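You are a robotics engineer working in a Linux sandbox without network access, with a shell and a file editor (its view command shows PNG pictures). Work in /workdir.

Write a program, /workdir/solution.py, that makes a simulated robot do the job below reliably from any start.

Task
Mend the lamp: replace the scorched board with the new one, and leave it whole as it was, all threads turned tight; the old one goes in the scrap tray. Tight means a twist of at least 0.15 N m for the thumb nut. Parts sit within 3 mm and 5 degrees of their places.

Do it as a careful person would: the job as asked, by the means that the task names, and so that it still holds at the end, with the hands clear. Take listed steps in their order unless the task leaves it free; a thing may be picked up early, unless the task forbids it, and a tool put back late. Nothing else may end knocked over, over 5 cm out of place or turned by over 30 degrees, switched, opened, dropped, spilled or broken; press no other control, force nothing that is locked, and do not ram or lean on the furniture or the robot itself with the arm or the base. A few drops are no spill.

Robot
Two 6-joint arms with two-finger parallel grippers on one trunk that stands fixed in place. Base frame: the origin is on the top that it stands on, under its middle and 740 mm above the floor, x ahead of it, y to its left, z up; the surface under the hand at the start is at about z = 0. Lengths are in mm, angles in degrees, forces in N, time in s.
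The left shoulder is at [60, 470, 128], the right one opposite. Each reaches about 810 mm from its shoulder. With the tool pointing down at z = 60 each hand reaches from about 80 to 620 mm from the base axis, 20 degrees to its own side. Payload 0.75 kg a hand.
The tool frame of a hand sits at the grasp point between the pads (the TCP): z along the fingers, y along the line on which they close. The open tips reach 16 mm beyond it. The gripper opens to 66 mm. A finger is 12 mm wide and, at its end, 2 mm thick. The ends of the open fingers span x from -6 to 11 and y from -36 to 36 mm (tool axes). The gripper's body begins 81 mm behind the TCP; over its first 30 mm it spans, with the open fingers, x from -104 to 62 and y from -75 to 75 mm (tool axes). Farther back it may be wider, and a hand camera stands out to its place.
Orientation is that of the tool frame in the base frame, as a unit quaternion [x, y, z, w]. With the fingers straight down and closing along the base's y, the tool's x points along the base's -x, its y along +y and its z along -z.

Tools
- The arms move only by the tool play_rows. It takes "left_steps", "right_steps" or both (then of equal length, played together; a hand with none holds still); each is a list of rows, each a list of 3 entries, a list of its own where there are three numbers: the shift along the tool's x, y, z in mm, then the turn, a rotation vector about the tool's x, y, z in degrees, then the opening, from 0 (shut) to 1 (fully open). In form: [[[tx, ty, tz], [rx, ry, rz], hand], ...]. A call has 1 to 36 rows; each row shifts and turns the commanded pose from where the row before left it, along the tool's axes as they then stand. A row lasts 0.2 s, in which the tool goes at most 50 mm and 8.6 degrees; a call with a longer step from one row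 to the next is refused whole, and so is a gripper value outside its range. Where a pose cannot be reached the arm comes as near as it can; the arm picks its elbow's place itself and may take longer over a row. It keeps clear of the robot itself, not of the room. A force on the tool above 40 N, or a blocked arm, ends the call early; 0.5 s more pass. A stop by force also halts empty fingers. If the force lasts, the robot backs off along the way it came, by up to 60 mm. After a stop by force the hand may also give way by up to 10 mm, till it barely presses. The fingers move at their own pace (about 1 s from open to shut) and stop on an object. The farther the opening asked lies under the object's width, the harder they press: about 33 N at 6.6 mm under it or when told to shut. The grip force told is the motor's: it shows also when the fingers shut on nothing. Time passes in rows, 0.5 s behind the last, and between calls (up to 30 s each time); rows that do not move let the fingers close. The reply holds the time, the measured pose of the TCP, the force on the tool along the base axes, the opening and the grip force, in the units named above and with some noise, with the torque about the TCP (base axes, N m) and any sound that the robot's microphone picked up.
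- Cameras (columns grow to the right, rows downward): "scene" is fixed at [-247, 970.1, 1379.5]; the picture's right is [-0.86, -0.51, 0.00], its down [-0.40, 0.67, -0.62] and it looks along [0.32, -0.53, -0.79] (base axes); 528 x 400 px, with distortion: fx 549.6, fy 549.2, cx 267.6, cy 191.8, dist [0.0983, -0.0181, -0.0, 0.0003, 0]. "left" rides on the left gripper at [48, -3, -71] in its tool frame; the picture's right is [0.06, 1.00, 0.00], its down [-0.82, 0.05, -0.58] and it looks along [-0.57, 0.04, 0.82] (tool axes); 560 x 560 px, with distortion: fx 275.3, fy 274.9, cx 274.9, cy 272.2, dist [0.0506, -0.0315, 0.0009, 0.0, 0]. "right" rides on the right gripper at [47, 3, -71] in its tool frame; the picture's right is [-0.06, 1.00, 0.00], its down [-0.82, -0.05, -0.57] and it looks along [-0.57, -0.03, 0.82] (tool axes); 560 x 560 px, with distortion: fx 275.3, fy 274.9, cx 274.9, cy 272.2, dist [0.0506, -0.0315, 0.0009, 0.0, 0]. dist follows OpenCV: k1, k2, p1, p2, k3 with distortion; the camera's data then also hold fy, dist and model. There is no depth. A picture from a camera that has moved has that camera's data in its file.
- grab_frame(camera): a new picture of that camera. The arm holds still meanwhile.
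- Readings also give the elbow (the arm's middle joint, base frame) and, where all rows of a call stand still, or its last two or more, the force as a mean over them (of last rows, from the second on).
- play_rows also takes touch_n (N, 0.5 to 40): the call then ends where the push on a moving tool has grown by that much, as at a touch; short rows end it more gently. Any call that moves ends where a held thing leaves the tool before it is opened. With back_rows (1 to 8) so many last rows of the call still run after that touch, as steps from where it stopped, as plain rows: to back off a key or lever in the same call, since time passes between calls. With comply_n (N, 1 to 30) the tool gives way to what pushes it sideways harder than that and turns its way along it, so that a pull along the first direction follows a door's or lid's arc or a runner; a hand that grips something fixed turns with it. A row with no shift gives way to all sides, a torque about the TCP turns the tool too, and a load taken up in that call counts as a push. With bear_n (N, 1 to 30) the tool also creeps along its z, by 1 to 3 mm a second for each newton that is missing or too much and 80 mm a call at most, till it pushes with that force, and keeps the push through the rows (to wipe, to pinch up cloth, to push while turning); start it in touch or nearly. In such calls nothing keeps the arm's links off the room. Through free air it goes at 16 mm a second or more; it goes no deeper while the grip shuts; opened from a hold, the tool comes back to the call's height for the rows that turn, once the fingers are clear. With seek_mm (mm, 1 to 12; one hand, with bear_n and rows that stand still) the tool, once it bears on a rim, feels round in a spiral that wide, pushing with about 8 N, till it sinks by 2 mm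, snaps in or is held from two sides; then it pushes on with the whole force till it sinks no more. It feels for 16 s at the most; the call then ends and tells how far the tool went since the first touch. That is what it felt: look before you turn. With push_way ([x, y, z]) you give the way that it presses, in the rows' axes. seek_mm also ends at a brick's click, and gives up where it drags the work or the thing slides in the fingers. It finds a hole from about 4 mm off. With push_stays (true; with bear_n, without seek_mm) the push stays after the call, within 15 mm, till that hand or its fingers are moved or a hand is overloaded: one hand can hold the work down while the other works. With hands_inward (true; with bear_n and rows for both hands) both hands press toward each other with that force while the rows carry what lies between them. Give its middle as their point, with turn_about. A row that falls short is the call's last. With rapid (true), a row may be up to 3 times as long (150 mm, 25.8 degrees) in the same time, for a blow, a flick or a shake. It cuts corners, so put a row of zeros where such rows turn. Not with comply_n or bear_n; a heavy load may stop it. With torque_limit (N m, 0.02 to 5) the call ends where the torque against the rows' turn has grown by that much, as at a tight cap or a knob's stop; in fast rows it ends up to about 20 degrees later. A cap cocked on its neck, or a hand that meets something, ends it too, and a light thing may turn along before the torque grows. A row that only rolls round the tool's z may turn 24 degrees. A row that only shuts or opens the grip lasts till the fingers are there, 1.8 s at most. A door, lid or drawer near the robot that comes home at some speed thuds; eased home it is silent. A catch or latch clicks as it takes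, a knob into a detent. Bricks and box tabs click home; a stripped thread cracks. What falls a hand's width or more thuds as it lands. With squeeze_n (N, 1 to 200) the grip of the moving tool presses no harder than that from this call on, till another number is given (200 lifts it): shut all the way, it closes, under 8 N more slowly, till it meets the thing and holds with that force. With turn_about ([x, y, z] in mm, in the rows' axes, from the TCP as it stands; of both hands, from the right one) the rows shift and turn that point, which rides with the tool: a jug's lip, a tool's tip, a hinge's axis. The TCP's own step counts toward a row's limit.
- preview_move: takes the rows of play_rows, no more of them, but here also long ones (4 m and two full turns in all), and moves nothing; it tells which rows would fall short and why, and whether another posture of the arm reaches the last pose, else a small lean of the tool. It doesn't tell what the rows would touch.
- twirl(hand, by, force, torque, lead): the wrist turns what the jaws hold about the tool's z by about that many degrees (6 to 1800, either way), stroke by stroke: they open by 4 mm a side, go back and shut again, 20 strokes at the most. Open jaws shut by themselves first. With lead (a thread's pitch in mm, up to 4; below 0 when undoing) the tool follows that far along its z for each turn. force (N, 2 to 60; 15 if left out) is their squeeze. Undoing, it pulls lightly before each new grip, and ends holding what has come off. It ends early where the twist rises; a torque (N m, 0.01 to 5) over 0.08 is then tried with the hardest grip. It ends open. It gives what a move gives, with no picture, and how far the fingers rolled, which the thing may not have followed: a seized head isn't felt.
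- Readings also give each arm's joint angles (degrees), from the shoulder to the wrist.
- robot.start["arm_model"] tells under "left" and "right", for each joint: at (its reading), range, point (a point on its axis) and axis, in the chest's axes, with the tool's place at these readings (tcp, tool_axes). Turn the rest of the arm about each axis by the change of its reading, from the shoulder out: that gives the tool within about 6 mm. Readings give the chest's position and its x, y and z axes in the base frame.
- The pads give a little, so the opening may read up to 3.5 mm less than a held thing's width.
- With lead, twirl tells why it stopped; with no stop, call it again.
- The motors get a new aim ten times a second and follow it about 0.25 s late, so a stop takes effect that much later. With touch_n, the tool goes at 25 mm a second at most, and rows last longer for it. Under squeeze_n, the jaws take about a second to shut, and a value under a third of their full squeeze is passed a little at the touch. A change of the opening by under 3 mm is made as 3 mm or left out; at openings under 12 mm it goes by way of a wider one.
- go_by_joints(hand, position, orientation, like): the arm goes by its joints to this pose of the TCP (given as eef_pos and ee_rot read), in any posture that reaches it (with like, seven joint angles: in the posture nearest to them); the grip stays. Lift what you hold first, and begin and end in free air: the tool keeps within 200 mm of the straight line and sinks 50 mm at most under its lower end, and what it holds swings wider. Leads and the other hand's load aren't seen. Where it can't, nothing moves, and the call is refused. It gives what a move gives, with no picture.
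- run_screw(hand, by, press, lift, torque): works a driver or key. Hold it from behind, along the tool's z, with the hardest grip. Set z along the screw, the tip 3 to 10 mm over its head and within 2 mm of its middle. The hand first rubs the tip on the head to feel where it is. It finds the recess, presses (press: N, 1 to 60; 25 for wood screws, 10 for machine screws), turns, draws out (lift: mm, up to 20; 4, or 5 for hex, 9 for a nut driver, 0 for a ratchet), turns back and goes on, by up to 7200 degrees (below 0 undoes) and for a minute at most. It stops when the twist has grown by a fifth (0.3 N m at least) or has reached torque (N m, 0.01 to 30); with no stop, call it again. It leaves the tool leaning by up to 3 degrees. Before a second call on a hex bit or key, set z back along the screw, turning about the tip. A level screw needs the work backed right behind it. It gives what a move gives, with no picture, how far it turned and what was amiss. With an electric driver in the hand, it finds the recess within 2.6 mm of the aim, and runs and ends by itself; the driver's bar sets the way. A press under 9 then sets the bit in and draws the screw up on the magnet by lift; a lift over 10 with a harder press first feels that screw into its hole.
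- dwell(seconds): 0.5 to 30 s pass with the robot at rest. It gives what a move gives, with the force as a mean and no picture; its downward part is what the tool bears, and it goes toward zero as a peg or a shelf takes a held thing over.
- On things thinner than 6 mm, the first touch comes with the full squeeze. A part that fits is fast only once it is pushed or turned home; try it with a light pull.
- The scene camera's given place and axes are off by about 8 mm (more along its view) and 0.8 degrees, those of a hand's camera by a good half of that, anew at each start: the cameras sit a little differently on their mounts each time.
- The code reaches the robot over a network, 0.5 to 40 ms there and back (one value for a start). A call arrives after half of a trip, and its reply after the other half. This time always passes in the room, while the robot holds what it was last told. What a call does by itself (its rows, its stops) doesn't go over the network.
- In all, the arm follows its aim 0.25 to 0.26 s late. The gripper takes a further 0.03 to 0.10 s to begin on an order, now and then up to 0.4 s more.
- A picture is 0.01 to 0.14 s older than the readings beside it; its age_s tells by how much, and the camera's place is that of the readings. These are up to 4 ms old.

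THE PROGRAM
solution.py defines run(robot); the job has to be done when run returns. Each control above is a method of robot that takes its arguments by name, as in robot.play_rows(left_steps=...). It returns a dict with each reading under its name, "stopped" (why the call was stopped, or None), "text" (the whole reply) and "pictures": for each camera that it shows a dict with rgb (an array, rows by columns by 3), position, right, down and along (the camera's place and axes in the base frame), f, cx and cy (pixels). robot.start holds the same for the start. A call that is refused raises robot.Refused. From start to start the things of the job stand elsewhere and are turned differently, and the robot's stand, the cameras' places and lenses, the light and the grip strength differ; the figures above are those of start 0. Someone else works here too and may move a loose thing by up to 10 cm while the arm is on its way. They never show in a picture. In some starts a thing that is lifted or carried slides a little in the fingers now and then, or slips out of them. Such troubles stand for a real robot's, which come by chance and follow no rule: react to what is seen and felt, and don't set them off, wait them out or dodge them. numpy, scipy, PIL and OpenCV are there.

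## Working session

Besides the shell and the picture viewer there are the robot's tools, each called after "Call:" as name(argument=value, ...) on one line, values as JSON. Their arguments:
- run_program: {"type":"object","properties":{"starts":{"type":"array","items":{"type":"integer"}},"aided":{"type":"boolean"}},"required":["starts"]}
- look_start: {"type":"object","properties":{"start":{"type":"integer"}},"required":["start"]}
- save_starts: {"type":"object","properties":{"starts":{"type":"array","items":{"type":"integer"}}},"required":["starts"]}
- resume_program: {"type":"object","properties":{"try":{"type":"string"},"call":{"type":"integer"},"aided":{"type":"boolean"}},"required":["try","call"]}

Start 0 reads:
time: 0.0
left_eef_pos: [381.8, 297.9, 221.4]
left_ee_rot: [0.002, 1.0, 0.003, -0.007]
left_ft_force: [0.4, 0.0, 1.1]
left_wrist_torque: [0.02, 0.03, -0.01]
left_grip_width: 66.0
left_grasp_force: 0.0
left_joint angles: [28.1, 1.6, 0.0, 89.4, 0.1, 89.9, 27.9]
left_elbow: [120.0, 438.0, 425.9]
right_eef_pos: [348.9, -52.4, 219.4]
right_ee_rot: [-0.002, 1.0, -0.006, -0.006]
right_ft_force: [0.2, 0.0, 0.1]
right_wrist_torque: [-0.06, 0.04, 0.0]
right_grip_width: 66.0
right_grasp_force: 0.1
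right_joint angles: [55.3, 35.4, 0.0, 38.9, 0.2, 106.7, 55.0]
right_elbow: [187.1, -286.9, 337.9]
chest position: [-0.0, 0.0, 128.1]
chest axes: [[1.0, -0.0002, 0.0], [0.0002, 1.0, 0.0], [0.0, 0.0, 1.0]]
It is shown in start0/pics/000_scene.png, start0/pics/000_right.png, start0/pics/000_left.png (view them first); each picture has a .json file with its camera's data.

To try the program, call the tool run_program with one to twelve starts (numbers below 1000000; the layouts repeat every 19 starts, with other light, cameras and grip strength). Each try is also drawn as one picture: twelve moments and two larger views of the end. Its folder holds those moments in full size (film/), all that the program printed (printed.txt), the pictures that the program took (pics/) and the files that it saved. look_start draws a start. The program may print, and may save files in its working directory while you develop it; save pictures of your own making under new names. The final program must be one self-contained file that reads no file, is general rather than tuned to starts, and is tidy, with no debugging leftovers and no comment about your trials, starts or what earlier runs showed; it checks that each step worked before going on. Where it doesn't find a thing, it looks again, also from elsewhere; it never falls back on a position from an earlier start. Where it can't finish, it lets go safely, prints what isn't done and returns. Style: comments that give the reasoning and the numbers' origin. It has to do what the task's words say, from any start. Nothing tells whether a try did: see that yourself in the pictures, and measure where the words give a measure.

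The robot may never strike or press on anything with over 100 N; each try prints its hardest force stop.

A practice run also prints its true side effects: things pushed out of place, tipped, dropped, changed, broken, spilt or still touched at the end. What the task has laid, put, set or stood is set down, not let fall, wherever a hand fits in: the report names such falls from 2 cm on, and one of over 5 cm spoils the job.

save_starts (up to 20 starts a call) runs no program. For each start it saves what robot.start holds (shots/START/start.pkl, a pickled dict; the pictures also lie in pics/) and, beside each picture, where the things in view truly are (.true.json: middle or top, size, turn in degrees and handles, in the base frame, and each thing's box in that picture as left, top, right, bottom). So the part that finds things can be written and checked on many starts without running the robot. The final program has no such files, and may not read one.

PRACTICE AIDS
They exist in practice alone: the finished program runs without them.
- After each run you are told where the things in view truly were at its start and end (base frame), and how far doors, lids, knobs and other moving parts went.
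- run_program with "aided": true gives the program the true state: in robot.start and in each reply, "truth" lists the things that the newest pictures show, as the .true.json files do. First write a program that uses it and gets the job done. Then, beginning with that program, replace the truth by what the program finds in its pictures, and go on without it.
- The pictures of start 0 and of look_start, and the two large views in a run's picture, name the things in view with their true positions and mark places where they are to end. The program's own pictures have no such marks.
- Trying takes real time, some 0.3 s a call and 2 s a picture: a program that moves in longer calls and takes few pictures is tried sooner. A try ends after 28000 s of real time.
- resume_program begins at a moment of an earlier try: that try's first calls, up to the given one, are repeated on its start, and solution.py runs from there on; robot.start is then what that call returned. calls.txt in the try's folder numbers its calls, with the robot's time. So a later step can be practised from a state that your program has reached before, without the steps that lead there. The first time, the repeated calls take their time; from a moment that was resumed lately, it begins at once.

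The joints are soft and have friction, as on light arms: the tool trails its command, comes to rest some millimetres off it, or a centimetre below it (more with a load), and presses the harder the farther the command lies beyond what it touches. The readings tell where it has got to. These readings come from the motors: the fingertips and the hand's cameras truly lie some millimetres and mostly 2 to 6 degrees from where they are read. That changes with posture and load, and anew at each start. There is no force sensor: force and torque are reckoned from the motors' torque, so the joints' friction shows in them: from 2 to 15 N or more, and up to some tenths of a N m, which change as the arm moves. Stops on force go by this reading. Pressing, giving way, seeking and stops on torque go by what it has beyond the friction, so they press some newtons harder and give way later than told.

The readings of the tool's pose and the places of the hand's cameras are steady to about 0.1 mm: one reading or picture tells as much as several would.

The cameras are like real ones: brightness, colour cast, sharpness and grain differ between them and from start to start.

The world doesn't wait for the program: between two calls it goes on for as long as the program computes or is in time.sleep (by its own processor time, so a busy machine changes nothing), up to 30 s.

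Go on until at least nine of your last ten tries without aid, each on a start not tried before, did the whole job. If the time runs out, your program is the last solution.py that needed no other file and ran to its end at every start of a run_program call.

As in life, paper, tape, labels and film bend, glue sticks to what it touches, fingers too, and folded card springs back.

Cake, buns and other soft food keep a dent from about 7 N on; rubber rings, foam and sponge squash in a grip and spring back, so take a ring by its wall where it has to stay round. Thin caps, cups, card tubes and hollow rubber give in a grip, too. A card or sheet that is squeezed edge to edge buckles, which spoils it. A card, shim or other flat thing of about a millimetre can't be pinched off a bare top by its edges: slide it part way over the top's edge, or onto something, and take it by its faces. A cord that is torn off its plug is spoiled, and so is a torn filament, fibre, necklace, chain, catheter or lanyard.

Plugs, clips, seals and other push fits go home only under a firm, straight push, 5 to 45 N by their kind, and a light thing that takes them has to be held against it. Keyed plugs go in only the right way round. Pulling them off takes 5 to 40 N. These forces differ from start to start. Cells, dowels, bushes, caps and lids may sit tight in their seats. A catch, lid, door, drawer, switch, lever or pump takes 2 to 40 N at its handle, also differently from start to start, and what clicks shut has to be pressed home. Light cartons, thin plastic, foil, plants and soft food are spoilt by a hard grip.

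```bash
cd /workdir; ls -laR . | head -50; cat start0/pics/*.json; nproc; free -g; python3 -c "import cv2, scipy, numpy; print(cv2.__version__, scipy.__version__, numpy.__version__)"
```

```text
.:
total 16
drwxr-xr-x  4 agent agent 4096 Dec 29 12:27 .
drwxr-xr-x 22 root  root  4096 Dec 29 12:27 ..
drwxr-xr-x  2 agent agent 4096 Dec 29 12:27 pics
drwxr-xr-x  3 agent agent 4096 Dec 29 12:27 start0

./pics:
total 8
drwxr-xr-x 2 agent agent 4096 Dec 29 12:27 .
drwxr-xr-x 4 agent agent 4096 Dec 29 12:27 ..

./start0:
total 12
drwxr-xr-x 3 agent agent 4096 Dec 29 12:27 .
drwxr-xr-x 4 agent agent 4096 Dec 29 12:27 ..
drwxr-xr-x 2 agent agent 4096 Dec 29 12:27 pics

./start0/pics:
total 1064
drwxr-xr-x 2 agent agent   4096 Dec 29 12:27 .
drwxr-xr-x 3 agent agent   4096 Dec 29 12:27 ..
-rw-r--r-- 1 agent agent    270 Jan  1  1970 000_left.json
-rw-r--r-- 1 agent agent 376096 Jan  1  1970 000_left.png
-rw-r--r-- 1 agent agent    272 Jan  1  1970 000_right.json
-rw-r--r-- 1 agent agent 382999 Jan  1  1970 000_right.png
-rw-r--r-- 1 agent agent    274 Jan  1  1970 000_scene.json
-rw-r--r-- 1 agent agent 306770 Jan  1  1970 000_scene.png
{"position": [335.4, 294.0, 293.2], "right": [-0.0566, 0.9984, 0.0043], "down": [0.8249, 0.0443, 0.5635], "along": [0.5624, 0.0355, -0.8261], "f": 275.3, "cx": 274.9, "cy": 272.2, "fy": 274.9, "dist": [0.0506, -0.0315, 0.0009, 0.0, 0], "model": "radial", "age_s": 0.022}{"position": [302.3, -49.1, 291.6], "right": [0.0556, 0.9983, -0.0164], "down": [0.8245, -0.0366, 0.5648], "along": [0.5632, -0.0449, -0.8251], "f": 275.3, "cx": 274.9, "cy": 272.2, "fy": 274.9, "dist": [0.0506, -0.0315, 0.0009, 0.0, 0], "model": "radial", "age_s": 0.048}{"position": [-247.0, 970.1, 1379.5], "right": [-0.8578, -0.5139, 0.0], "down": [-0.4036, 0.6736, -0.6192], "along":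 [0.3182, -0.5312, -0.7852], "f": 549.6, "cx": 267.6, "cy": 191.8, "fy": 549.2, "dist": [0.0983, -0.0181, -0.0, 0.0003, 0], "model": "radial", "age_s": 0.109}2
               total        used        free      shared  buff/cache   available
Mem:               3           0           3           0           0           3
Swap:              0           0           0
4.12.0 1.16.1 2.3.5
```

View /workdir/start0/pics/000_scene.png

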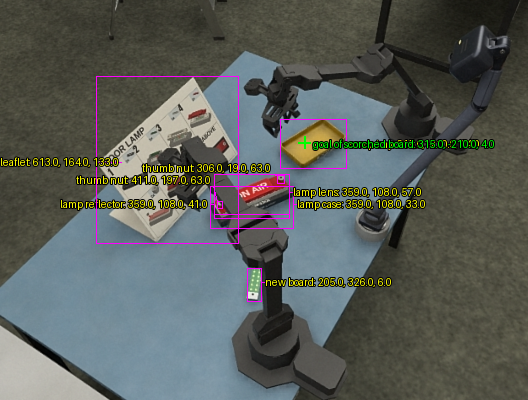

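View /workdir/start0/pics/000_right.png

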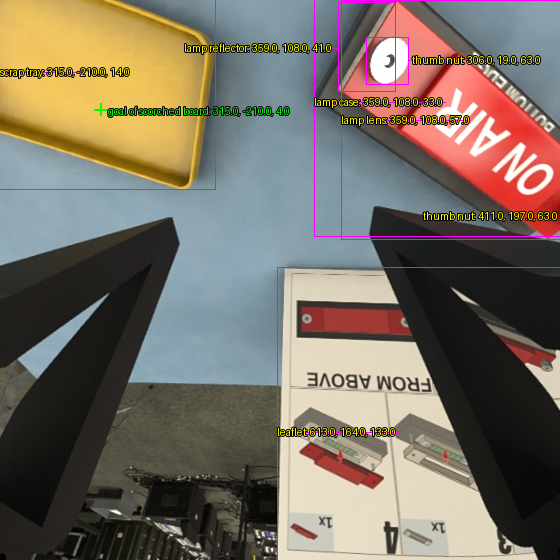

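View /workdir/start0/pics/000_left.png

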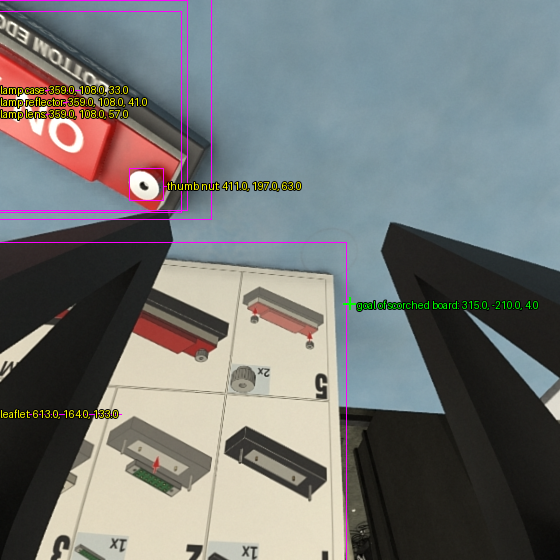

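Call:
save_starts(starts=[0,1,2,3,4,5,6,7,8,9,10,11,12,13,14,15,16,17,18])

```text
shots/0: start.pkl, pics/000_scene.true.json, pics/000_right.true.json, pics/000_left.true.json
shots/1: start.pkl, pics/000_scene.true.json, pics/000_right.true.json, pics/000_left.true.json
shots/2: start.pkl, pics/000_scene.true.json, pics/000_right.true.json, pics/000_left.true.json
shots/3: start.pkl, pics/000_scene.true.json, pics/000_right.true.json, pics/000_left.true.json
shots/4: start.pkl, pics/000_scene.true.json, pics/000_right.true.json, pics/000_left.true.json
shots/5: start.pkl, pics/000_scene.true.json, pics/000_right.true.json, pics/000_left.true.json
shots/6: start.pkl, pics/000_scene.true.json, pics/000_right.true.json, pics/000_left.true.json
shots/7: start.pkl, pics/000_scene.true.json, pics/000_right.true.json, pics/000_left.true.json
shots/8: start.pkl, pics/000_scene.true.json, pics/000_right.true.json, pics/000_left.true.json
shots/9: start.pkl, pics/000_scene.true.json, pics/000_right.true.json, pics/000_left.true.json
shots/10: start.pkl, pics/000_scene.true.json, pics/000_right.true.json, pics/000_left.true.json
shots/11: start.pkl, pics/000_scene.true.json, pics/000_right.true.json, pics/000_left.true.json
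shots/12: start.pkl, pics/000_scene.true.json, pics/000_right.true.json, pics/000_left.true.json
shots/13: start.pkl, pics/000_scene.true.json, pics/000_right.true.json, pics/000_left.true.json
shots/14: start.pkl, pics/000_scene.true.json, pics/000_right.true.json, pics/000_left.true.json
shots/15: start.pkl, pics/000_scene.true.json, pics/000_right.true.json, pics/000_left.true.json
shots/16: start.pkl, pics/000_scene.true.json, pics/000_right.true.json, pics/000_left.true.json
shots/17: start.pkl, pics/000_scene.true.json, pics/000_right.true.json, pics/000_left.true.json
shots/18: start.pkl, pics/000_scene.true.json, pics/000_right.true.json, pics/000_left.true.json
```

```bash
cd /workdir; ls -R shots | head -40; cat shots/0/pics/*.true.json
```

```text
shots:
0
1
10
11
12
13
14
15
16
17
18
2
3
4
5
6
7
8
9

shots/0:
pics
start.pkl

shots/0/pics:
000_left.json
000_left.png
000_left.true.json
000_right.json
000_right.png
000_right.true.json
000_scene.json
000_scene.png
000_scene.true.json

shots/1:
pics
start.pkl

{"time_s": 0.0, "things": [{"name": "lamp case", "centre": [359.0, 108.0, 33.0], "size": [250.0, 80.0, 65.0], "yaw": -120.0, "tilt": 0, "foot_top_z": [0.0, 65.0], "box": [-44, -36, 211, 219]}, {"name": "new board", "centre": [205.0, 326.0, 6.0], "size": [140.0, 30.0, 12.0], "yaw": 113.0, "tilt": 0, "foot_top_z": [0.0, 12.0]}, {"name": "lamp reflector", "centre": [359.0, 108.0, 41.0], "size": [230.0, 52.0, 18.0], "yaw": -120.0, "tilt": 0, "foot_top_z": [32.0, 50.0], "box": [-44, 0, 187, 210]}, {"name": "lamp lens", "centre": [359.0, 108.0, 57.0], "size": [230.0, 52.0, 15.0], "yaw": -120.0, "tilt": 0, "foot_top_z": [50.0, 65.0], "box": [-44, 11, 181, 212]}, {"name": "thumb nut", "centre": [411.0, 197.0, 63.0], "size": [22.0, 22.0, 16.0], "yaw": -120.0, "tilt":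 0, "foot_top_z": [55.0, 71.0], "box": [129, 168, 163, 200]}, {"name": "thumb nut", "centre": [306.0, 19.0, 63.0], "size": [22.0, 22.0, 16.0], "yaw": -120.0, "tilt": 0, "foot_top_z": [55.0, 71.0]}, {"name": "scrap tray", "top": [315.0, -210.0, 4.0], "size": [190.0, 110.0], "yaw": -109.0}, {"name": "scrap tray", "centre": [315.0, -210.0, 14.0], "size": [200.0, 120.0, 28.0], "yaw": -109.0, "tilt": 0, "foot_top_z": [0.0, 28.0]}, {"name": "leaflet", "centre": [613.0, 164.0, 133.0], "size": [420.0, 193.0, 265.0], "yaw": -91.0, "tilt": 0, "foot_top_z": [0.0, 265.0], "box": [-45, 242, 346, 592]}]}{"time_s": 0.0, "things": [{"name": "lamp case", "centre": [359.0, 108.0, 33.0], "size": [250.0, 80.0, 65.0], "yaw": -120.0, "tilt": 0, "foot_top_z": [0.0, 65.0], "box": [314, -29, 594, 236]}, {"name": "new board", "centre": [205.0, 326.0, 6.0], "size": [140.0, 30.0, 12.0], "yaw": 113.0, "tilt": 0, "foot_top_z": [0.0, 12.0]}, {"name": "lamp reflector", "centre": [359.0, 108.0, 41.0], "size": [230.0, 52.0, 18.0], "yaw": -120.0, "tilt": 0, "foot_top_z": [32.0, 50.0], "box": [338, 2, 395, 91]}, {"name": "lamp lens", "centre": [359.0, 108.0, 57.0], "size": [230.0, 52.0, 15.0], "yaw": -120.0, "tilt": 0, "foot_top_z": [50.0, 65.0], "box": [341, 0, 594, 239]}, {"name": "thumb nut", "centre": [411.0, 197.0, 63.0], "size": [22.0, 22.0, 16.0], "yaw": -120.0, "tilt": 0, "foot_top_z": [55.0, 71.0], "box": [560, 200, 594, 232]}, {"name": "thumb nut", "centre": [306.0, 19.0, 63.0], "size": [22.0, 22.0, 16.0], "yaw": -120.0, "tilt": 0, "foot_top_z": [55.0, 71.0], "box": [366, 37, 408, 84]}, {"name": "scrap tray", "top": [315.0, -210.0, 4.0], "size": [190.0, 110.0], "yaw": -109.0}, {"name": "scrap tray", "centre": [315.0, -210.0, 14.0], "size": [200.0, 120.0, 28.0], "yaw": -109.0, "tilt": 0, "foot_top_z":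 [0.0, 28.0], "box": [-44, -46, 215, 189]}, {"name": "leaflet", "centre": [613.0, 164.0, 133.0], "size": [420.0, 193.0, 265.0], "yaw": -91.0, "tilt": 0, "foot_top_z": [0.0, 265.0], "box": [277, 267, 595, 592]}]}{"time_s": 0.0, "things": [{"name": "lamp case", "centre": [359.0, 108.0, 33.0], "size": [250.0, 80.0, 65.0], "yaw": -120.0, "tilt": 0, "foot_top_z": [0.0, 65.0], "box": [210, 186, 293, 228]}, {"name": "new board", "centre": [205.0, 326.0, 6.0], "size": [140.0, 30.0, 12.0], "yaw": 113.0, "tilt": 0, "foot_top_z": [0.0, 12.0], "box": [247, 268, 261, 301]}, {"name": "lamp reflector", "centre": [359.0, 108.0, 41.0], "size": [230.0, 52.0, 18.0], "yaw": -120.0, "tilt": 0, "foot_top_z": [32.0, 50.0], "box": [214, 186, 289, 218]}, {"name": "lamp lens", "centre": [359.0, 108.0, 57.0], "size": [230.0, 52.0, 15.0], "yaw": -120.0, "tilt": 0, "foot_top_z": [50.0, 65.0], "box": [214, 174, 289, 214]}, {"name": "thumb nut", "centre": [411.0, 197.0, 63.0], "size": [22.0, 22.0, 16.0], "yaw": -120.0, "tilt": 0, "foot_top_z": [55.0, 71.0], "box": [217, 201, 222, 208]}, {"name": "thumb nut", "centre": [306.0, 19.0, 63.0], "size": [22.0, 22.0, 16.0], "yaw": -120.0, "tilt": 0, "foot_top_z": [55.0, 71.0], "box": [277, 175, 284, 183]}, {"name": "scrap tray", "top": [315.0, -210.0, 4.0], "size": [190.0, 110.0], "yaw": -109.0}, {"name": "scrap tray", "centre": [315.0, -210.0, 14.0], "size": [200.0, 120.0, 28.0], "yaw": -109.0, "tilt": 0, "foot_top_z": [0.0, 28.0], "box": [280, 119, 346, 168]}, {"name": "leaflet", "centre": [613.0, 164.0, 133.0], "size": [420.0, 193.0, 265.0], "yaw": -91.0, "tilt": 0, "foot_top_z": [0.0, 265.0], "box": [96, 76, 238, 243]}]}
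```

```bash
cd /workdir; cat > t1.py <<'E'
import json,pickle,numpy as np
for s in range(19):
    t=json.load(open(f'shots/{s}/pics/000_scene.true.json'))
    st=pickle.load(open(f'shots/{s}/start.pkl','rb'))
    print(s,'L',st['left_eef_pos'],'R',st['right_eef_pos'], 'scene',st['pictures']['scene']['position'], st['chest position'] if 'chest position' in st else '')
    for x in t['things']:
        if 'centre' in x and x['name'] not in('lamp reflector',): print('    ',x['name'],x['centre'],x['size'],x['yaw'])
st=pickle.load(open(f'shots/0/start.pkl','rb'))
for k,v in st.items():
    if k!='pictures': print(k,repr(v))
for k,v in st['pictures']['left'].items():
    print(k, v if k!='rgb' else v.shape)
E
python3 t1.py
```

```text
0 L [381.8, 297.9, 221.4] R [348.9, -52.4, 219.4] scene [-247.   970.1 1379.5] [-0.0, 0.0, 128.1]
     lamp case [359.0, 108.0, 33.0] [250.0, 80.0, 65.0] -120.0
     new board [205.0, 326.0, 6.0] [140.0, 30.0, 12.0] 113.0
     lamp lens [359.0, 108.0, 57.0] [230.0, 52.0, 15.0] -120.0
     thumb nut [411.0, 197.0, 63.0] [22.0, 22.0, 16.0] -120.0
     thumb nut [306.0, 19.0, 63.0] [22.0, 22.0, 16.0] -120.0
     scrap tray [315.0, -210.0, 14.0] [200.0, 120.0, 28.0] -109.0
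     leaflet [613.0, 164.0, 133.0] [420.0, 193.0, 265.0] -91.0
1 L [306.0, 175.6, 251.6] R [334.5, -112.0, 220.6] scene [-244.6 -580.  1118.5] [-0.0, 0.0, 128.1]
     lamp case [364.0, 79.0, 33.0] [250.0, 80.0, 65.0] -80.0
     new board [89.0, 235.0, 6.0] [140.0, 30.0, 12.0] 179.0
     lamp lens [364.0, 79.0, 57.0] [230.0, 52.0, 15.0] -80.0
     thumb nut [346.0, 181.0, 63.0] [22.0, 22.0, 16.0] -80.0
     thumb nut [381.0, -22.0, 63.0] [22.0, 22.0, 16.0] -80.0
     scrap tray [335.0, -208.0, 14.0] [200.0, 120.0, 28.0] -144.0
     leaflet [576.0, -14.0, 133.0] [420.0, 193.0, 265.0] -89.0
2 L [357.2, 215.7, 221.5] R [337.4, -102.7, 220.1] scene [  47.   -10.2 1058.5] [-0.2, -0.1, 127.9]
     lamp case [428.0, 71.0, 33.0] [250.0, 80.0, 65.0] -92.0
     new board [265.0, 222.0, 6.0] [140.0, 30.0, 12.0] -128.0
     lamp lens [428.0, 71.0, 57.0] [230.0, 52.0, 15.0] -92.0
     thumb nut [432.0, 174.0, 63.0] [22.0, 22.0, 16.0] -92.0
     thumb nut [424.0, -32.0, 63.0] [22.0, 22.0, 16.0] -92.0
     scrap tray [213.0, -181.0, 14.0] [200.0, 120.0, 28.0] 77.0
     leaflet [651.0, -200.0, 133.0] [420.0, 193.0, 265.0] -88.0
3 L [405.8, 360.8, 248.8] R [288.7, 2.0, 219.8] scene [  94.8 1440.6  972. ] [0.0, -0.1, 128.1]
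     lamp case [247.0, 159.0, 33.0] [250.0, 80.0, 65.0] -164.0
     new board [346.0, 307.0, 6.0] [140.0, 30.0, 12.0] -42.0
     lamp lens [247.0, 159.0, 57.0] [230.0, 52.0, 15.0] -164.0
     thumb nut [345.0, 188.0, 63.0] [22.0, 22.0, 16.0] -164.0
     thumb nut [148.0, 131.0, 63.0] [22.0, 22.0, 16.0] -164.0
     scrap tray [289.0, -184.0, 14.0] [200.0, 120.0, 28.0] -81.0
     leaflet [598.0, 179.0, 133.0] [420.0, 193.0, 265.0] -100.0
4 L [316.3, 274.1, 316.4] R [349.2, -52.5, 219.6] scene [-11.    1.5 963.2] [0.0, 0.0, 128.1]
     lamp case [337.0, 148.0, 33.0] [250.0, 80.0, 65.0] -78.0
     new board [204.0, 23.0, 6.0] [140.0, 30.0, 12.0] 75.0
     lamp lens [337.0, 148.0, 57.0] [230.0, 52.0, 15.0] -78.0
     thumb nut [316.0, 249.0, 63.0] [22.0, 22.0, 16.0] -78.0
     thumb nut [357.0, 47.0, 63.0] [22.0, 22.0, 16.0] -78.0
     leaflet [565.0, 26.0, 133.0] [420.0, 193.0, 265.0] -94.0
     scrap tray [289.0, -267.0, 14.0] [200.0, 120.0, 28.0] -82.0
5 L [288.4, 409.7, 259.6] R [395.5, -469.4, 203.2] scene [-133.6  515.7  843.4] [0.1, 0.0, 128.1]
     lamp case [372.0, 190.0, 33.0] [250.0, 80.0, 65.0] -97.0
     new board [78.0, 339.0, 6.0] [140.0, 30.0, 12.0] -169.0
     lamp lens [372.0, 190.0, 57.0] [230.0, 52.0, 15.0] -97.0
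     thumb nut [384.0, 292.0, 63.0] [22.0, 22.0, 16.0] -97.0
     thumb nut [360.0, 87.0, 63.0] [22.0, 22.0, 16.0] -97.0
     scrap tray [182.0, 116.0, 14.0] [200.0, 120.0, 28.0] 99.0
6 L [348.0, 230.0, 221.9] R [327.7, -130.3, 220.8] scene [-185.6  493.5 1128.7] [-0.1, -0.0, 128.0]
     lamp case [416.0, 74.0, 33.0] [250.0, 80.0, 65.0] -95.0
     new board [174.0, 229.0, 6.0] [140.0, 30.0, 12.0] 160.0
     lamp lens [416.0, 74.0, 57.0] [230.0, 52.0, 15.0] -95.0
     thumb nut [424.0, 176.0, 63.0] [22.0, 22.0, 16.0] -95.0
     thumb nut [408.0, -29.0, 63.0] [22.0, 22.0, 16.0] -95.0
     scrap tray [218.0, -213.0, 14.0] [200.0, 120.0, 28.0] 63.0
     leaflet [669.0, -6.0, 133.0] [420.0, 193.0, 265.0] -86.0
7 L [344.1, 74.0, 220.3] R [374.4, -271.2, 221.5] scene [148.2  28.1 971.5] [0.0, 0.0, 127.9]
     lamp case [430.0, -37.0, 33.0] [250.0, 80.0, 65.0] -125.0
     new board [252.0, 128.0, 6.0] [140.0, 30.0, 12.0] 103.0
     lamp lens [430.0, -37.0, 57.0] [230.0, 52.0, 15.0] -125.0
     thumb nut [489.0, 48.0, 63.0] [22.0, 22.0, 16.0] -125.0
     thumb nut [371.0, -121.0, 63.0] [22.0, 22.0, 16.0] -125.0
     scrap tray [407.0, -322.0, 14.0] [200.0, 120.0, 28.0] -58.0
     leaflet [670.0, -21.0, 133.0] [420.0, 193.0, 265.0] -94.0
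8 L [317.3, 154.1, 245.5] R [325.6, -135.4, 220.9] scene [-259.5 -456.3  746.6] [0.1, -0.1, 128.0]
     lamp case [211.0, 46.0, 33.0] [250.0, 80.0, 65.0] -110.0
     new board [235.0, 281.0, 6.0] [140.0, 30.0, 12.0] -27.0
     lamp lens [211.0, 46.0, 57.0] [230.0, 52.0, 15.0] -110.0
     thumb nut [245.0, 143.0, 63.0] [22.0, 22.0, 16.0] -110.0
     thumb nut [176.0, -51.0, 63.0] [22.0, 22.0, 16.0] -110.0
     scrap tray [327.0, -257.0, 14.0] [200.0, 120.0, 28.0] -59.0
     leaflet [592.0, 41.0, 133.0] [420.0, 193.0, 265.0] -101.0
9 L [326.2, 134.0, 249.8] R [329.7, -125.1, 220.8] scene [   1.7   37.2 1021.3] [0.1, -0.2, 128.0]
     lamp case [333.0, 29.0, 33.0] [250.0, 80.0, 65.0] -156.0
     new board [221.0, 384.0, 6.0] [140.0, 30.0, 12.0] -88.0
     lamp lens [333.0, 29.0, 57.0] [230.0, 52.0, 15.0] -156.0
     thumb nut [427.0, 71.0, 63.0] [22.0, 22.0, 16.0] -156.0
     thumb nut [239.0, -13.0, 63.0] [22.0, 22.0, 16.0] -156.0
     scrap tray [174.0, -203.0, 14.0] [200.0, 120.0, 28.0] -56.0
     leaflet [625.0, 181.0, 133.0] [420.0, 193.0, 265.0] -89.0
10 L [311.7, 278.4, 263.1] R [341.6, -87.0, 220.1] scene [-2.0000e-01  6.3480e+02  1.1108e+03] [-0.1, 0.2, 127.9]
     lamp case [242.0, 99.0, 33.0] [250.0, 80.0, 65.0] -107.0
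     new board [403.0, 206.0, 6.0] [140.0, 30.0, 12.0] -120.0
     lamp lens [242.0, 99.0, 57.0] [230.0, 52.0, 15.0] -107.0
     thumb nut [272.0, 198.0, 63.0] [22.0, 22.0, 16.0] -107.0
     thumb nut [212.0, 1.0, 63.0] [22.0, 22.0, 16.0] -107.0
     scrap tray [243.0, -225.0, 14.0] [200.0, 120.0, 28.0] -124.0
     leaflet [608.0, 11.0, 133.0] [420.0, 193.0, 265.0] -101.0
11 L [282.1, 213.5, 302.9] R [287.8, -19.5, 219.5] scene [ -42.3 -384.8  852.8] [0.2, 0.1, 127.9]
     lamp case [263.0, 96.0, 33.0] [250.0, 80.0, 65.0] -77.0
     new board [302.0, 404.0, 6.0] [140.0, 30.0, 12.0] 119.0
     lamp lens [263.0, 96.0, 57.0] [230.0, 52.0, 15.0] -77.0
     thumb nut [240.0, 197.0, 63.0] [22.0, 22.0, 16.0] -77.0
     thumb nut [285.0, -4.0, 63.0] [22.0, 22.0, 16.0] -77.0
     scrap tray [257.0, -199.0, 14.0] [200.0, 120.0, 28.0] -116.0
     leaflet [634.0, 210.0, 133.0] [420.0, 193.0, 265.0] -101.0
12 L [302.4, 290.1, 326.2] R [288.1, -24.6, 220.1] scene [-59.6 884.4 333.3] [0.0, -0.2, 127.9]
     lamp case [339.0, 129.0, 33.0] [250.0, 80.0, 65.0] -112.0
     new board [223.0, 398.0, 6.0] [140.0, 30.0, 12.0] 123.0
     lamp lens [339.0, 129.0, 57.0] [230.0, 52.0, 15.0] -112.0
     thumb nut [378.0, 224.0, 63.0] [22.0, 22.0, 16.0] -112.0
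     thumb nut [300.0, 33.0, 63.0] [22.0, 22.0, 16.0] -112.0
     scrap tray [245.0, -191.0, 14.0] [200.0, 120.0, 28.0] -82.0
     leaflet [571.0, 111.0, 133.0] [420.0, 193.0, 265.0] -84.0
13 L [305.5, 178.6, 271.0] R [330.2, -124.2, 220.6] scene [ -40.  -811.  1053.1] [0.0, -0.0, 128.1]
     lamp case [311.0, 41.0, 33.0] [250.0, 80.0, 65.0] -68.0
     new board [298.0, 317.0, 6.0] [140.0, 30.0, 12.0] -124.0
     lamp lens [311.0, 41.0, 57.0] [230.0, 52.0, 15.0] -68.0
     thumb nut [272.0, 137.0, 63.0] [22.0, 22.0, 16.0] -68.0
     thumb nut [349.0, -54.0, 63.0] [22.0, 22.0, 16.0] -68.0
     scrap tray [235.0, -251.0, 14.0] [200.0, 120.0, 28.0] -128.0
     leaflet [620.0, -18.0, 133.0] [420.0, 193.0, 265.0] -73.0
14 L [267.5, 232.0, 335.0] R [347.8, -58.1, 219.5] scene [-321.4 -488.   634.8] [-0.2, 0.1, 128.1]
     lamp case [188.0, 87.0, 33.0] [250.0, 80.0, 65.0] -93.0
     new board [302.0, 322.0, 6.0] [140.0, 30.0, 12.0] 145.0
     lamp lens [188.0, 87.0, 57.0] [230.0, 52.0, 15.0] -93.0
     thumb nut [193.0, 189.0, 63.0] [22.0, 22.0, 16.0] -93.0
     thumb nut [183.0, -16.0, 63.0] [22.0, 22.0, 16.0] -93.0
     scrap tray [211.0, -201.0, 14.0] [200.0, 120.0, 28.0] -70.0
     leaflet [504.0, 151.0, 133.0] [420.0, 193.0, 265.0] -90.0
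15 L [267.3, 232.2, 336.7] R [350.0, -46.6, 219.4] scene [ -15.4 -435.3  837. ] [-0.1, -0.2, 128.2]
     lamp case [310.0, 136.0, 33.0] [250.0, 80.0, 65.0] -119.0
     new board [294.0, 376.0, 6.0] [140.0, 30.0, 12.0] 120.0
     lamp lens [310.0, 136.0, 57.0] [230.0, 52.0, 15.0] -119.0
     thumb nut [359.0, 226.0, 63.0] [22.0, 22.0, 16.0] -119.0
     thumb nut [260.0, 45.0, 63.0] [22.0, 22.0, 16.0] -119.0
     scrap tray [250.0, -208.0, 14.0] [200.0, 120.0, 28.0] -110.0
     leaflet [583.0, 94.0, 133.0] [420.0, 193.0, 265.0] -77.0
16 L [329.5, 257.1, 260.2] R [349.4, -52.5, 219.4] scene [-407.3 -619.6  908.4] [-0.2, 0.1, 128.0]
     lamp case [245.0, 94.0, 33.0] [250.0, 80.0, 65.0] -86.0
     new board [273.0, 347.0, 6.0] [140.0, 30.0, 12.0] 63.0
     lamp lens [245.0, 94.0, 57.0] [230.0, 52.0, 15.0] -86.0
     thumb nut [238.0, 197.0, 63.0] [22.0, 22.0, 16.0] -86.0
     thumb nut [252.0, -9.0, 63.0] [22.0, 22.0, 16.0] -86.0
     scrap tray [252.0, -185.0, 14.0] [200.0, 120.0, 28.0] -27.0
     leaflet [599.0, 27.0, 133.0] [420.0, 193.0, 265.0] -95.0
17 L [359.2, 212.2, 221.0] R [277.0, -79.9, 265.3] scene [-233.9 -665.5  355.4] [0.1, 0.0, 127.8]
     lamp case [301.0, 63.0, 33.0] [250.0, 80.0, 65.0] -84.0
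     new board [215.0, 341.0, 6.0] [140.0, 30.0, 12.0] 103.0
     lamp lens [301.0, 63.0, 57.0] [230.0, 52.0, 15.0] -84.0
     thumb nut [290.0, 166.0, 63.0] [22.0, 22.0, 16.0] -84.0
     thumb nut [311.0, -39.0, 63.0] [22.0, 22.0, 16.0] -84.0
     leaflet [551.0, 177.0, 133.0] [420.0, 193.0, 265.0] -88.0
     scrap tray [282.0, -221.0, 14.0] [200.0, 120.0, 28.0] -111.0
18 L [274.9, 315.8, 346.2] R [395.6, -469.3, 203.3] scene [-54.3 326.9 898. ] [-0.2, -0.1, 128.0]
     lamp case [276.0, 182.0, 33.0] [250.0, 80.0, 65.0] -93.0
     new board [400.0, 254.0, 6.0] [140.0, 30.0, 12.0] -71.0
     lamp lens [276.0, 182.0, 57.0] [230.0, 52.0, 15.0] -93.0
     thumb nut [281.0, 285.0, 63.0] [22.0, 22.0, 16.0] -93.0
     thumb nut [272.0, 79.0, 63.0] [22.0, 22.0, 16.0] -93.0
     scrap tray [288.0, -112.0, 14.0] [200.0, 120.0, 28.0] -108.0
stopped None
text 'time: 0.0\nleft_eef_pos: [381.8, 297.9, 221.4]\nleft_ee_rot: [0.002, 1.0, 0.003, -0.007]\nleft_ft_force: [0.4, 0.0, 1.1]\nleft_wrist_torque: [0.02, 0.03, -0.01]\nleft_grip_width: 66.0\nleft_grasp_force: 0.0\nleft_joint angles: [28.1, 1.6, 0.0, 89.4, 0.1, 89.9, 27.9]\nleft_elbow: [120.0, 438.0, 425.9]\nright_eef_pos: [348.9, -52.4, 219.4]\nright_ee_rot: [-0.002, 1.0, -0.006, -0.006]\nright_ft_force: [0.2, 0.0, 0.1]\nright_wrist_torque: [-0.06, 0.04, 0.0]\nright_grip_width: 66.0\nright_grasp_force: 0.1\nright_joint angles: [55.3, 35.4, 0.0, 38.9, 0.2, 106.7, 55.0]\nright_elbow: [187.1, -286.9, 337.9]\nchest position: [-0.0, 0.0, 128.1]\nchest axes: [[1.0, -0.0002, 0.0], [0.0002, 1.0, 0.0], [0.0, 0.0, 1.0]]'
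time 0.0
left_eef_pos [381.8, 297.9, 221.4]
left_ee_rot [0.002, 1.0, 0.003, -0.007]
left_ft_force [0.4, 0.0, 1.1]
left_wrist_torque [0.02, 0.03, -0.01]
left_grip_width 66.0
left_grasp_force 0.0
left_joint angles [28.1, 1.6, 0.0, 89.4, 0.1, 89.9, 27.9]
left_elbow [120.0, 438.0, 425.9]
right_eef_pos [348.9, -52.4, 219.4]
right_ee_rot [-0.002, 1.0, -0.006, -0.006]
right_ft_force [0.2, 0.0, 0.1]
right_wrist_torque [-0.06, 0.04, 0.0]
right_grip_width 66.0
right_grasp_force 0.1
right_joint angles [55.3, 35.4, 0.0, 38.9, 0.2, 106.7, 55.0]
right_elbow [187.1, -286.9, 337.9]
chest position [-0.0, 0.0, 128.1]
chest axes [[1.0, -0.0002, 0.0], [0.0002, 1.0, 0.0], [0.0, 0.0, 1.0]]
arm_model {'left': {'at': [28.09, 1.57, 0.01, 89.4, 0.07, 89.9, 27.88], 'range': [[-175.0, 175.0], [-104.0, 70.0], [0.0, 0.0], [2.0, 178.0], [-175.0, 175.0], [-105.0, 126.0], [-175.0, 175.0]], 'point': [[60.0, 470.0, -48.0], [60.0, 470.0, 0.0], [60.0, 470.0, 0.0], [119.8, 438.1, 298.3], [296.2, 343.9, 294.9], [384.4, 296.9, 293.2], [383.0, 297.5, 188.5]], 'axis': [[0.0, 0.0, -1.0], [0.4708, 0.8822, 0.0], [0.0, 0.0, 0.0], [0.4708, 0.8822, 0.0], [-0.8821, 0.4707, 0.0169], [0.4708, 0.8822, -0.0012], [0.014, -0.0061, 0.9999]], 'slides': [False, False, False, False, False, False, False], 'tcp': [381.7, 298.1, 93.5], 'tool_axes': [[-0.9999, 0.0028, 0.0132], [0.0029, 1.0, 0.0061], [-0.0132, 0.0061, -0.9999]]}, 'right': {'at': [55.27, 35.42, 0.0, 38.91, 0.2, 106.71, 55.05], 'range': [[-175.0, 175.0], [-104.0, 70.0], [0.0, 0.0], [2.0, 178.0], [-175.0, 175.0], [-105.0, 126.0], [-175.0, 175.0]], 'point': [[60.0, -470.0, -48.0], [60.0, -470.0, 0.0], [60.0, -470.0, 0.0], [186.7, -287.2, 210.0], [296.4, -129.0, 264.0], [351.2, -49.8, 291.1], [349.9, -51.2, 186.3]], 'axis': [[0.0, 0.0, 1.0], [-0.8219, 0.5697, 0.0], [0.0,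 0.0, 0.0], [-0.8219, 0.5697, 0.0], [0.5485, 0.7913, 0.2702], [-0.8224, 0.5689, 0.0034], [-0.0131, -0.013, -0.9998]], 'slides': [False, False, False, False, False, False, False], 'tcp': [348.7, -52.4, 91.4], 'tool_axes': [[-0.9999, -0.004, 0.0123], [-0.0042, 0.9999, -0.0129], [-0.0123, -0.0129, -0.9998]]}}
position [335.4 294.  293.2]
right [-0.0566  0.9984  0.0043]
down [0.8249 0.0443 0.5635]
along [ 0.5624  0.0355 -0.8261]
f 275.3
cx 274.9
cy 272.2
fy 274.9
dist [ 0.0506 -0.0315  0.0009  0.      0.    ]
model radial
age_s 0.022
rgb (560, 560, 3)
```

```bash
cd /workdir; mkdir -p v; cat > mont.py <<'E'
import sys,cv2,numpy as np
def mont(files,cols,out,scale=1.0,labels=None):
    ims=[cv2.imread(f) if isinstance(f,str) else f for f in files]
    ims=[cv2.resize(i,None,fx=scale,fy=scale,interpolation=cv2.INTER_AREA if scale<1 else cv2.INTER_CUBIC) for i in ims]
    h=max(i.shape[0] for i in ims);w=max(i.shape[1] for i in ims)
    rows=(len(ims)+cols-1)//cols
    M=np.zeros((rows*h,cols*w,3),np.uint8)
    for k,i in enumerate(ims):
        r,c=divmod(k,cols);M[r*h:r*h+i.shape[0],c*w:c*w+i.shape[1]]=i
        lab=labels[k] if labels else (files[k][-28:] if isinstance(files[k],str) else str(k))
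        cv2.putText(M,lab,(c*w+3,r*h+13),0,0.45,(0,255,255),1)
    cv2.imwrite(out,M)
if __name__=='__main__':
    mont(sys.argv[4:],int(sys.argv[2]),sys.argv[1],float(sys.argv[3]))
E
python3 mont.py v/a.png 3 1 shots/{0..8}/pics/000_scene.png; python3 mont.py v/b.png 3 1 shots/{9..18}/pics/000_scene.png
```

```text
(no output)
```

View /workdir/v/a.png

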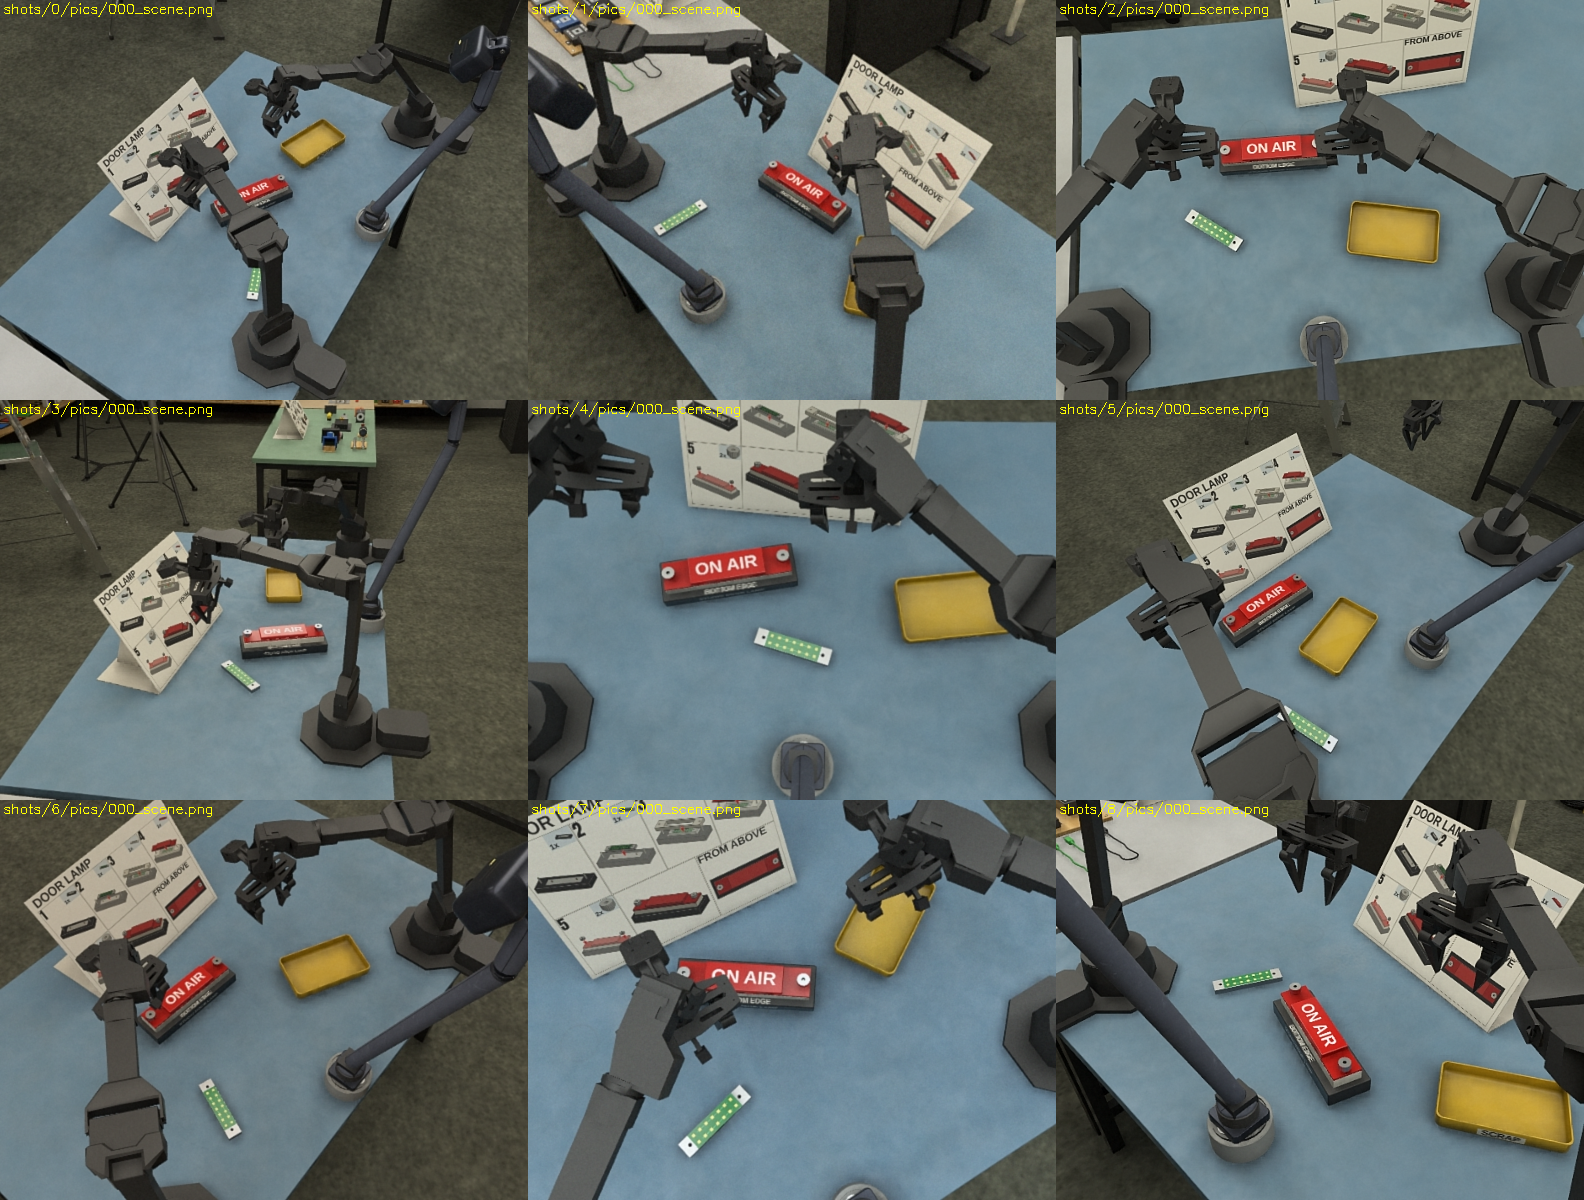

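View /workdir/v/b.png

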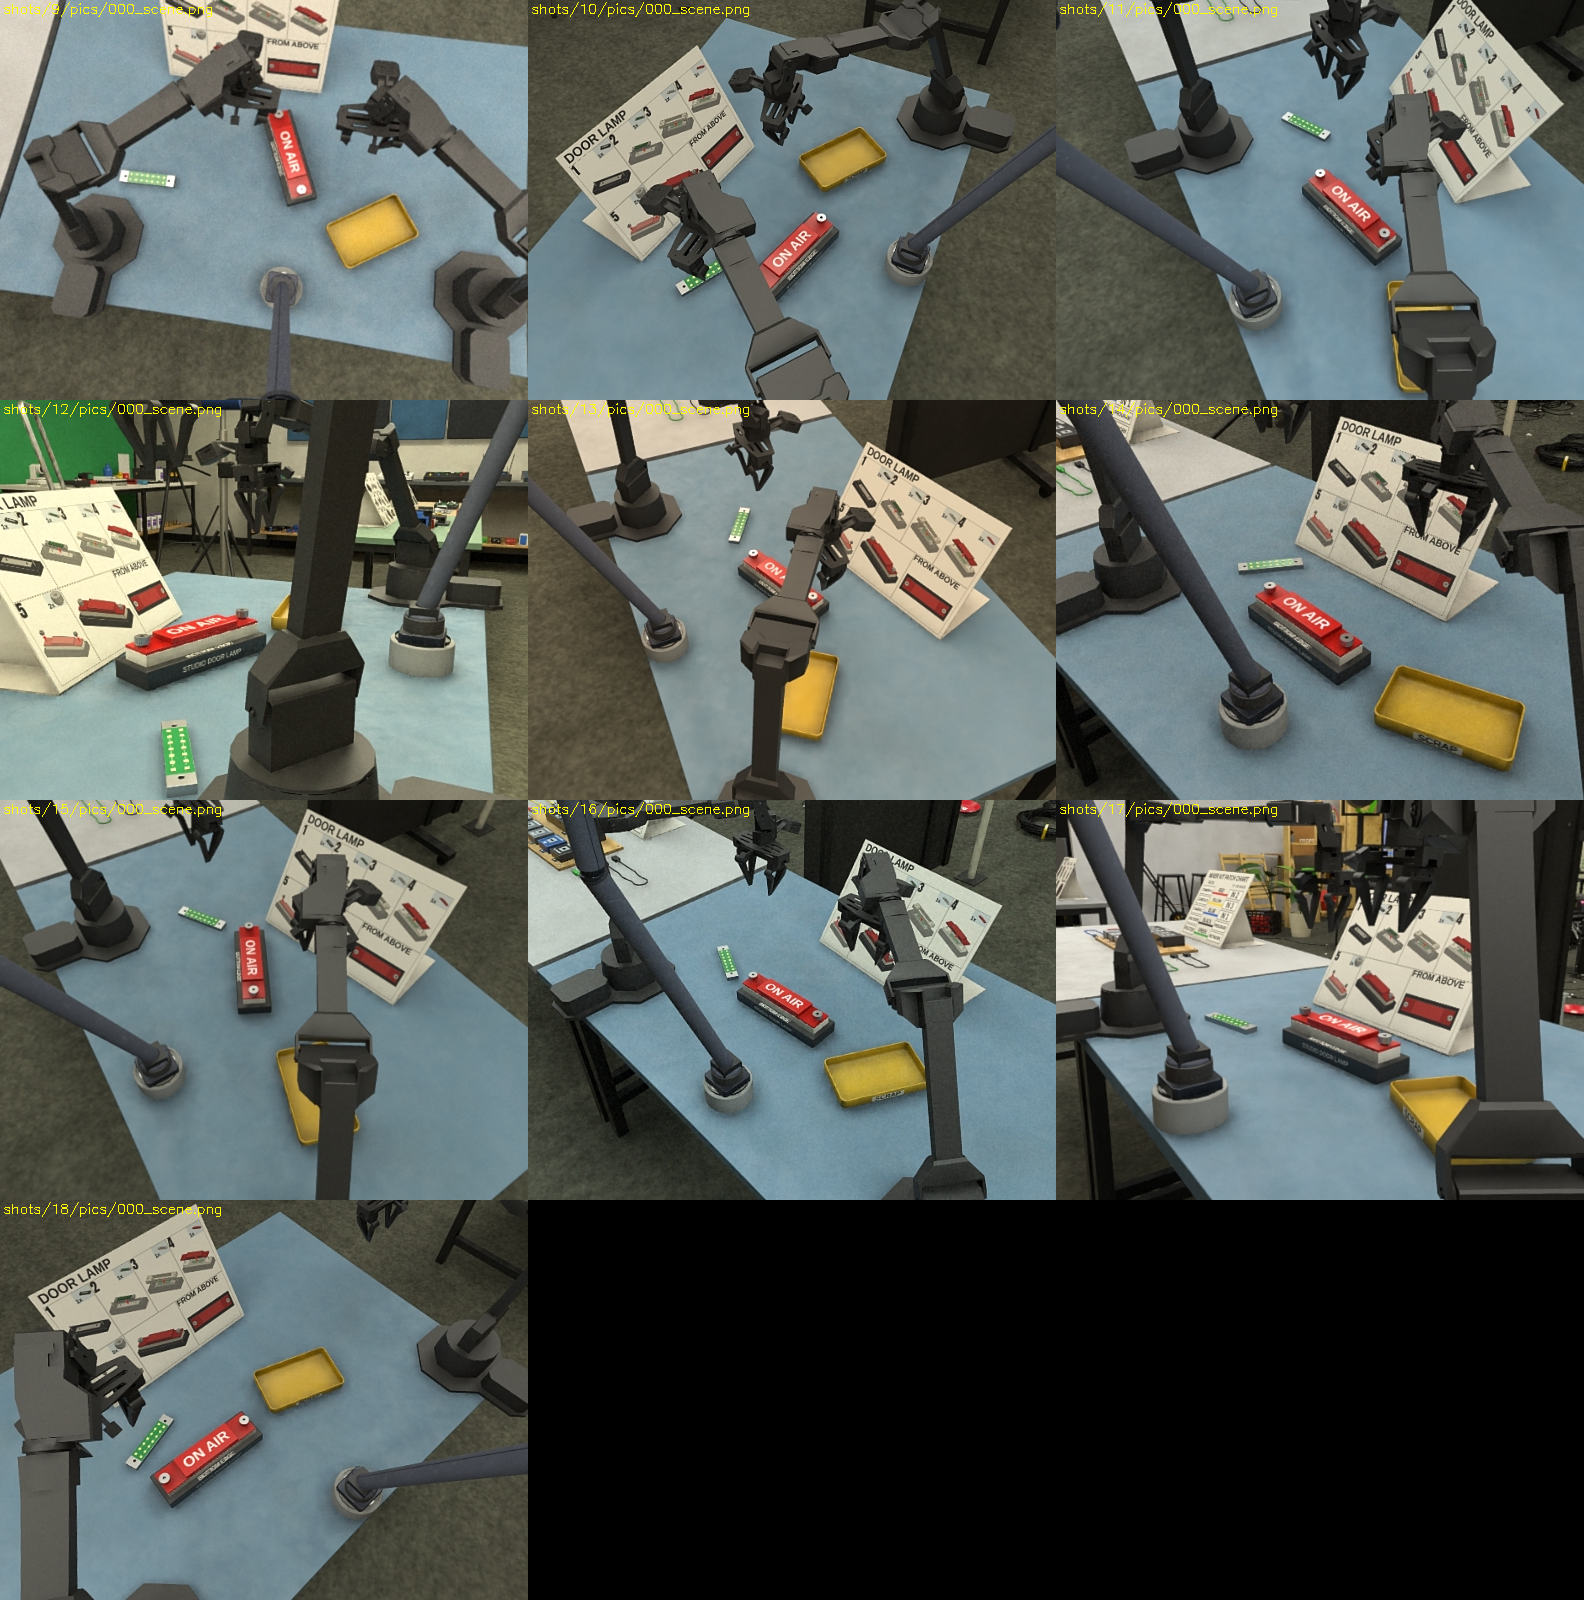

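```bash
cd /workdir; python3 mont.py v/a.png 3 1 shots/{1,4,7}/pics/000_left.png shots/{1,4,7}/pics/000_right.png
```

```text
(no output)
```

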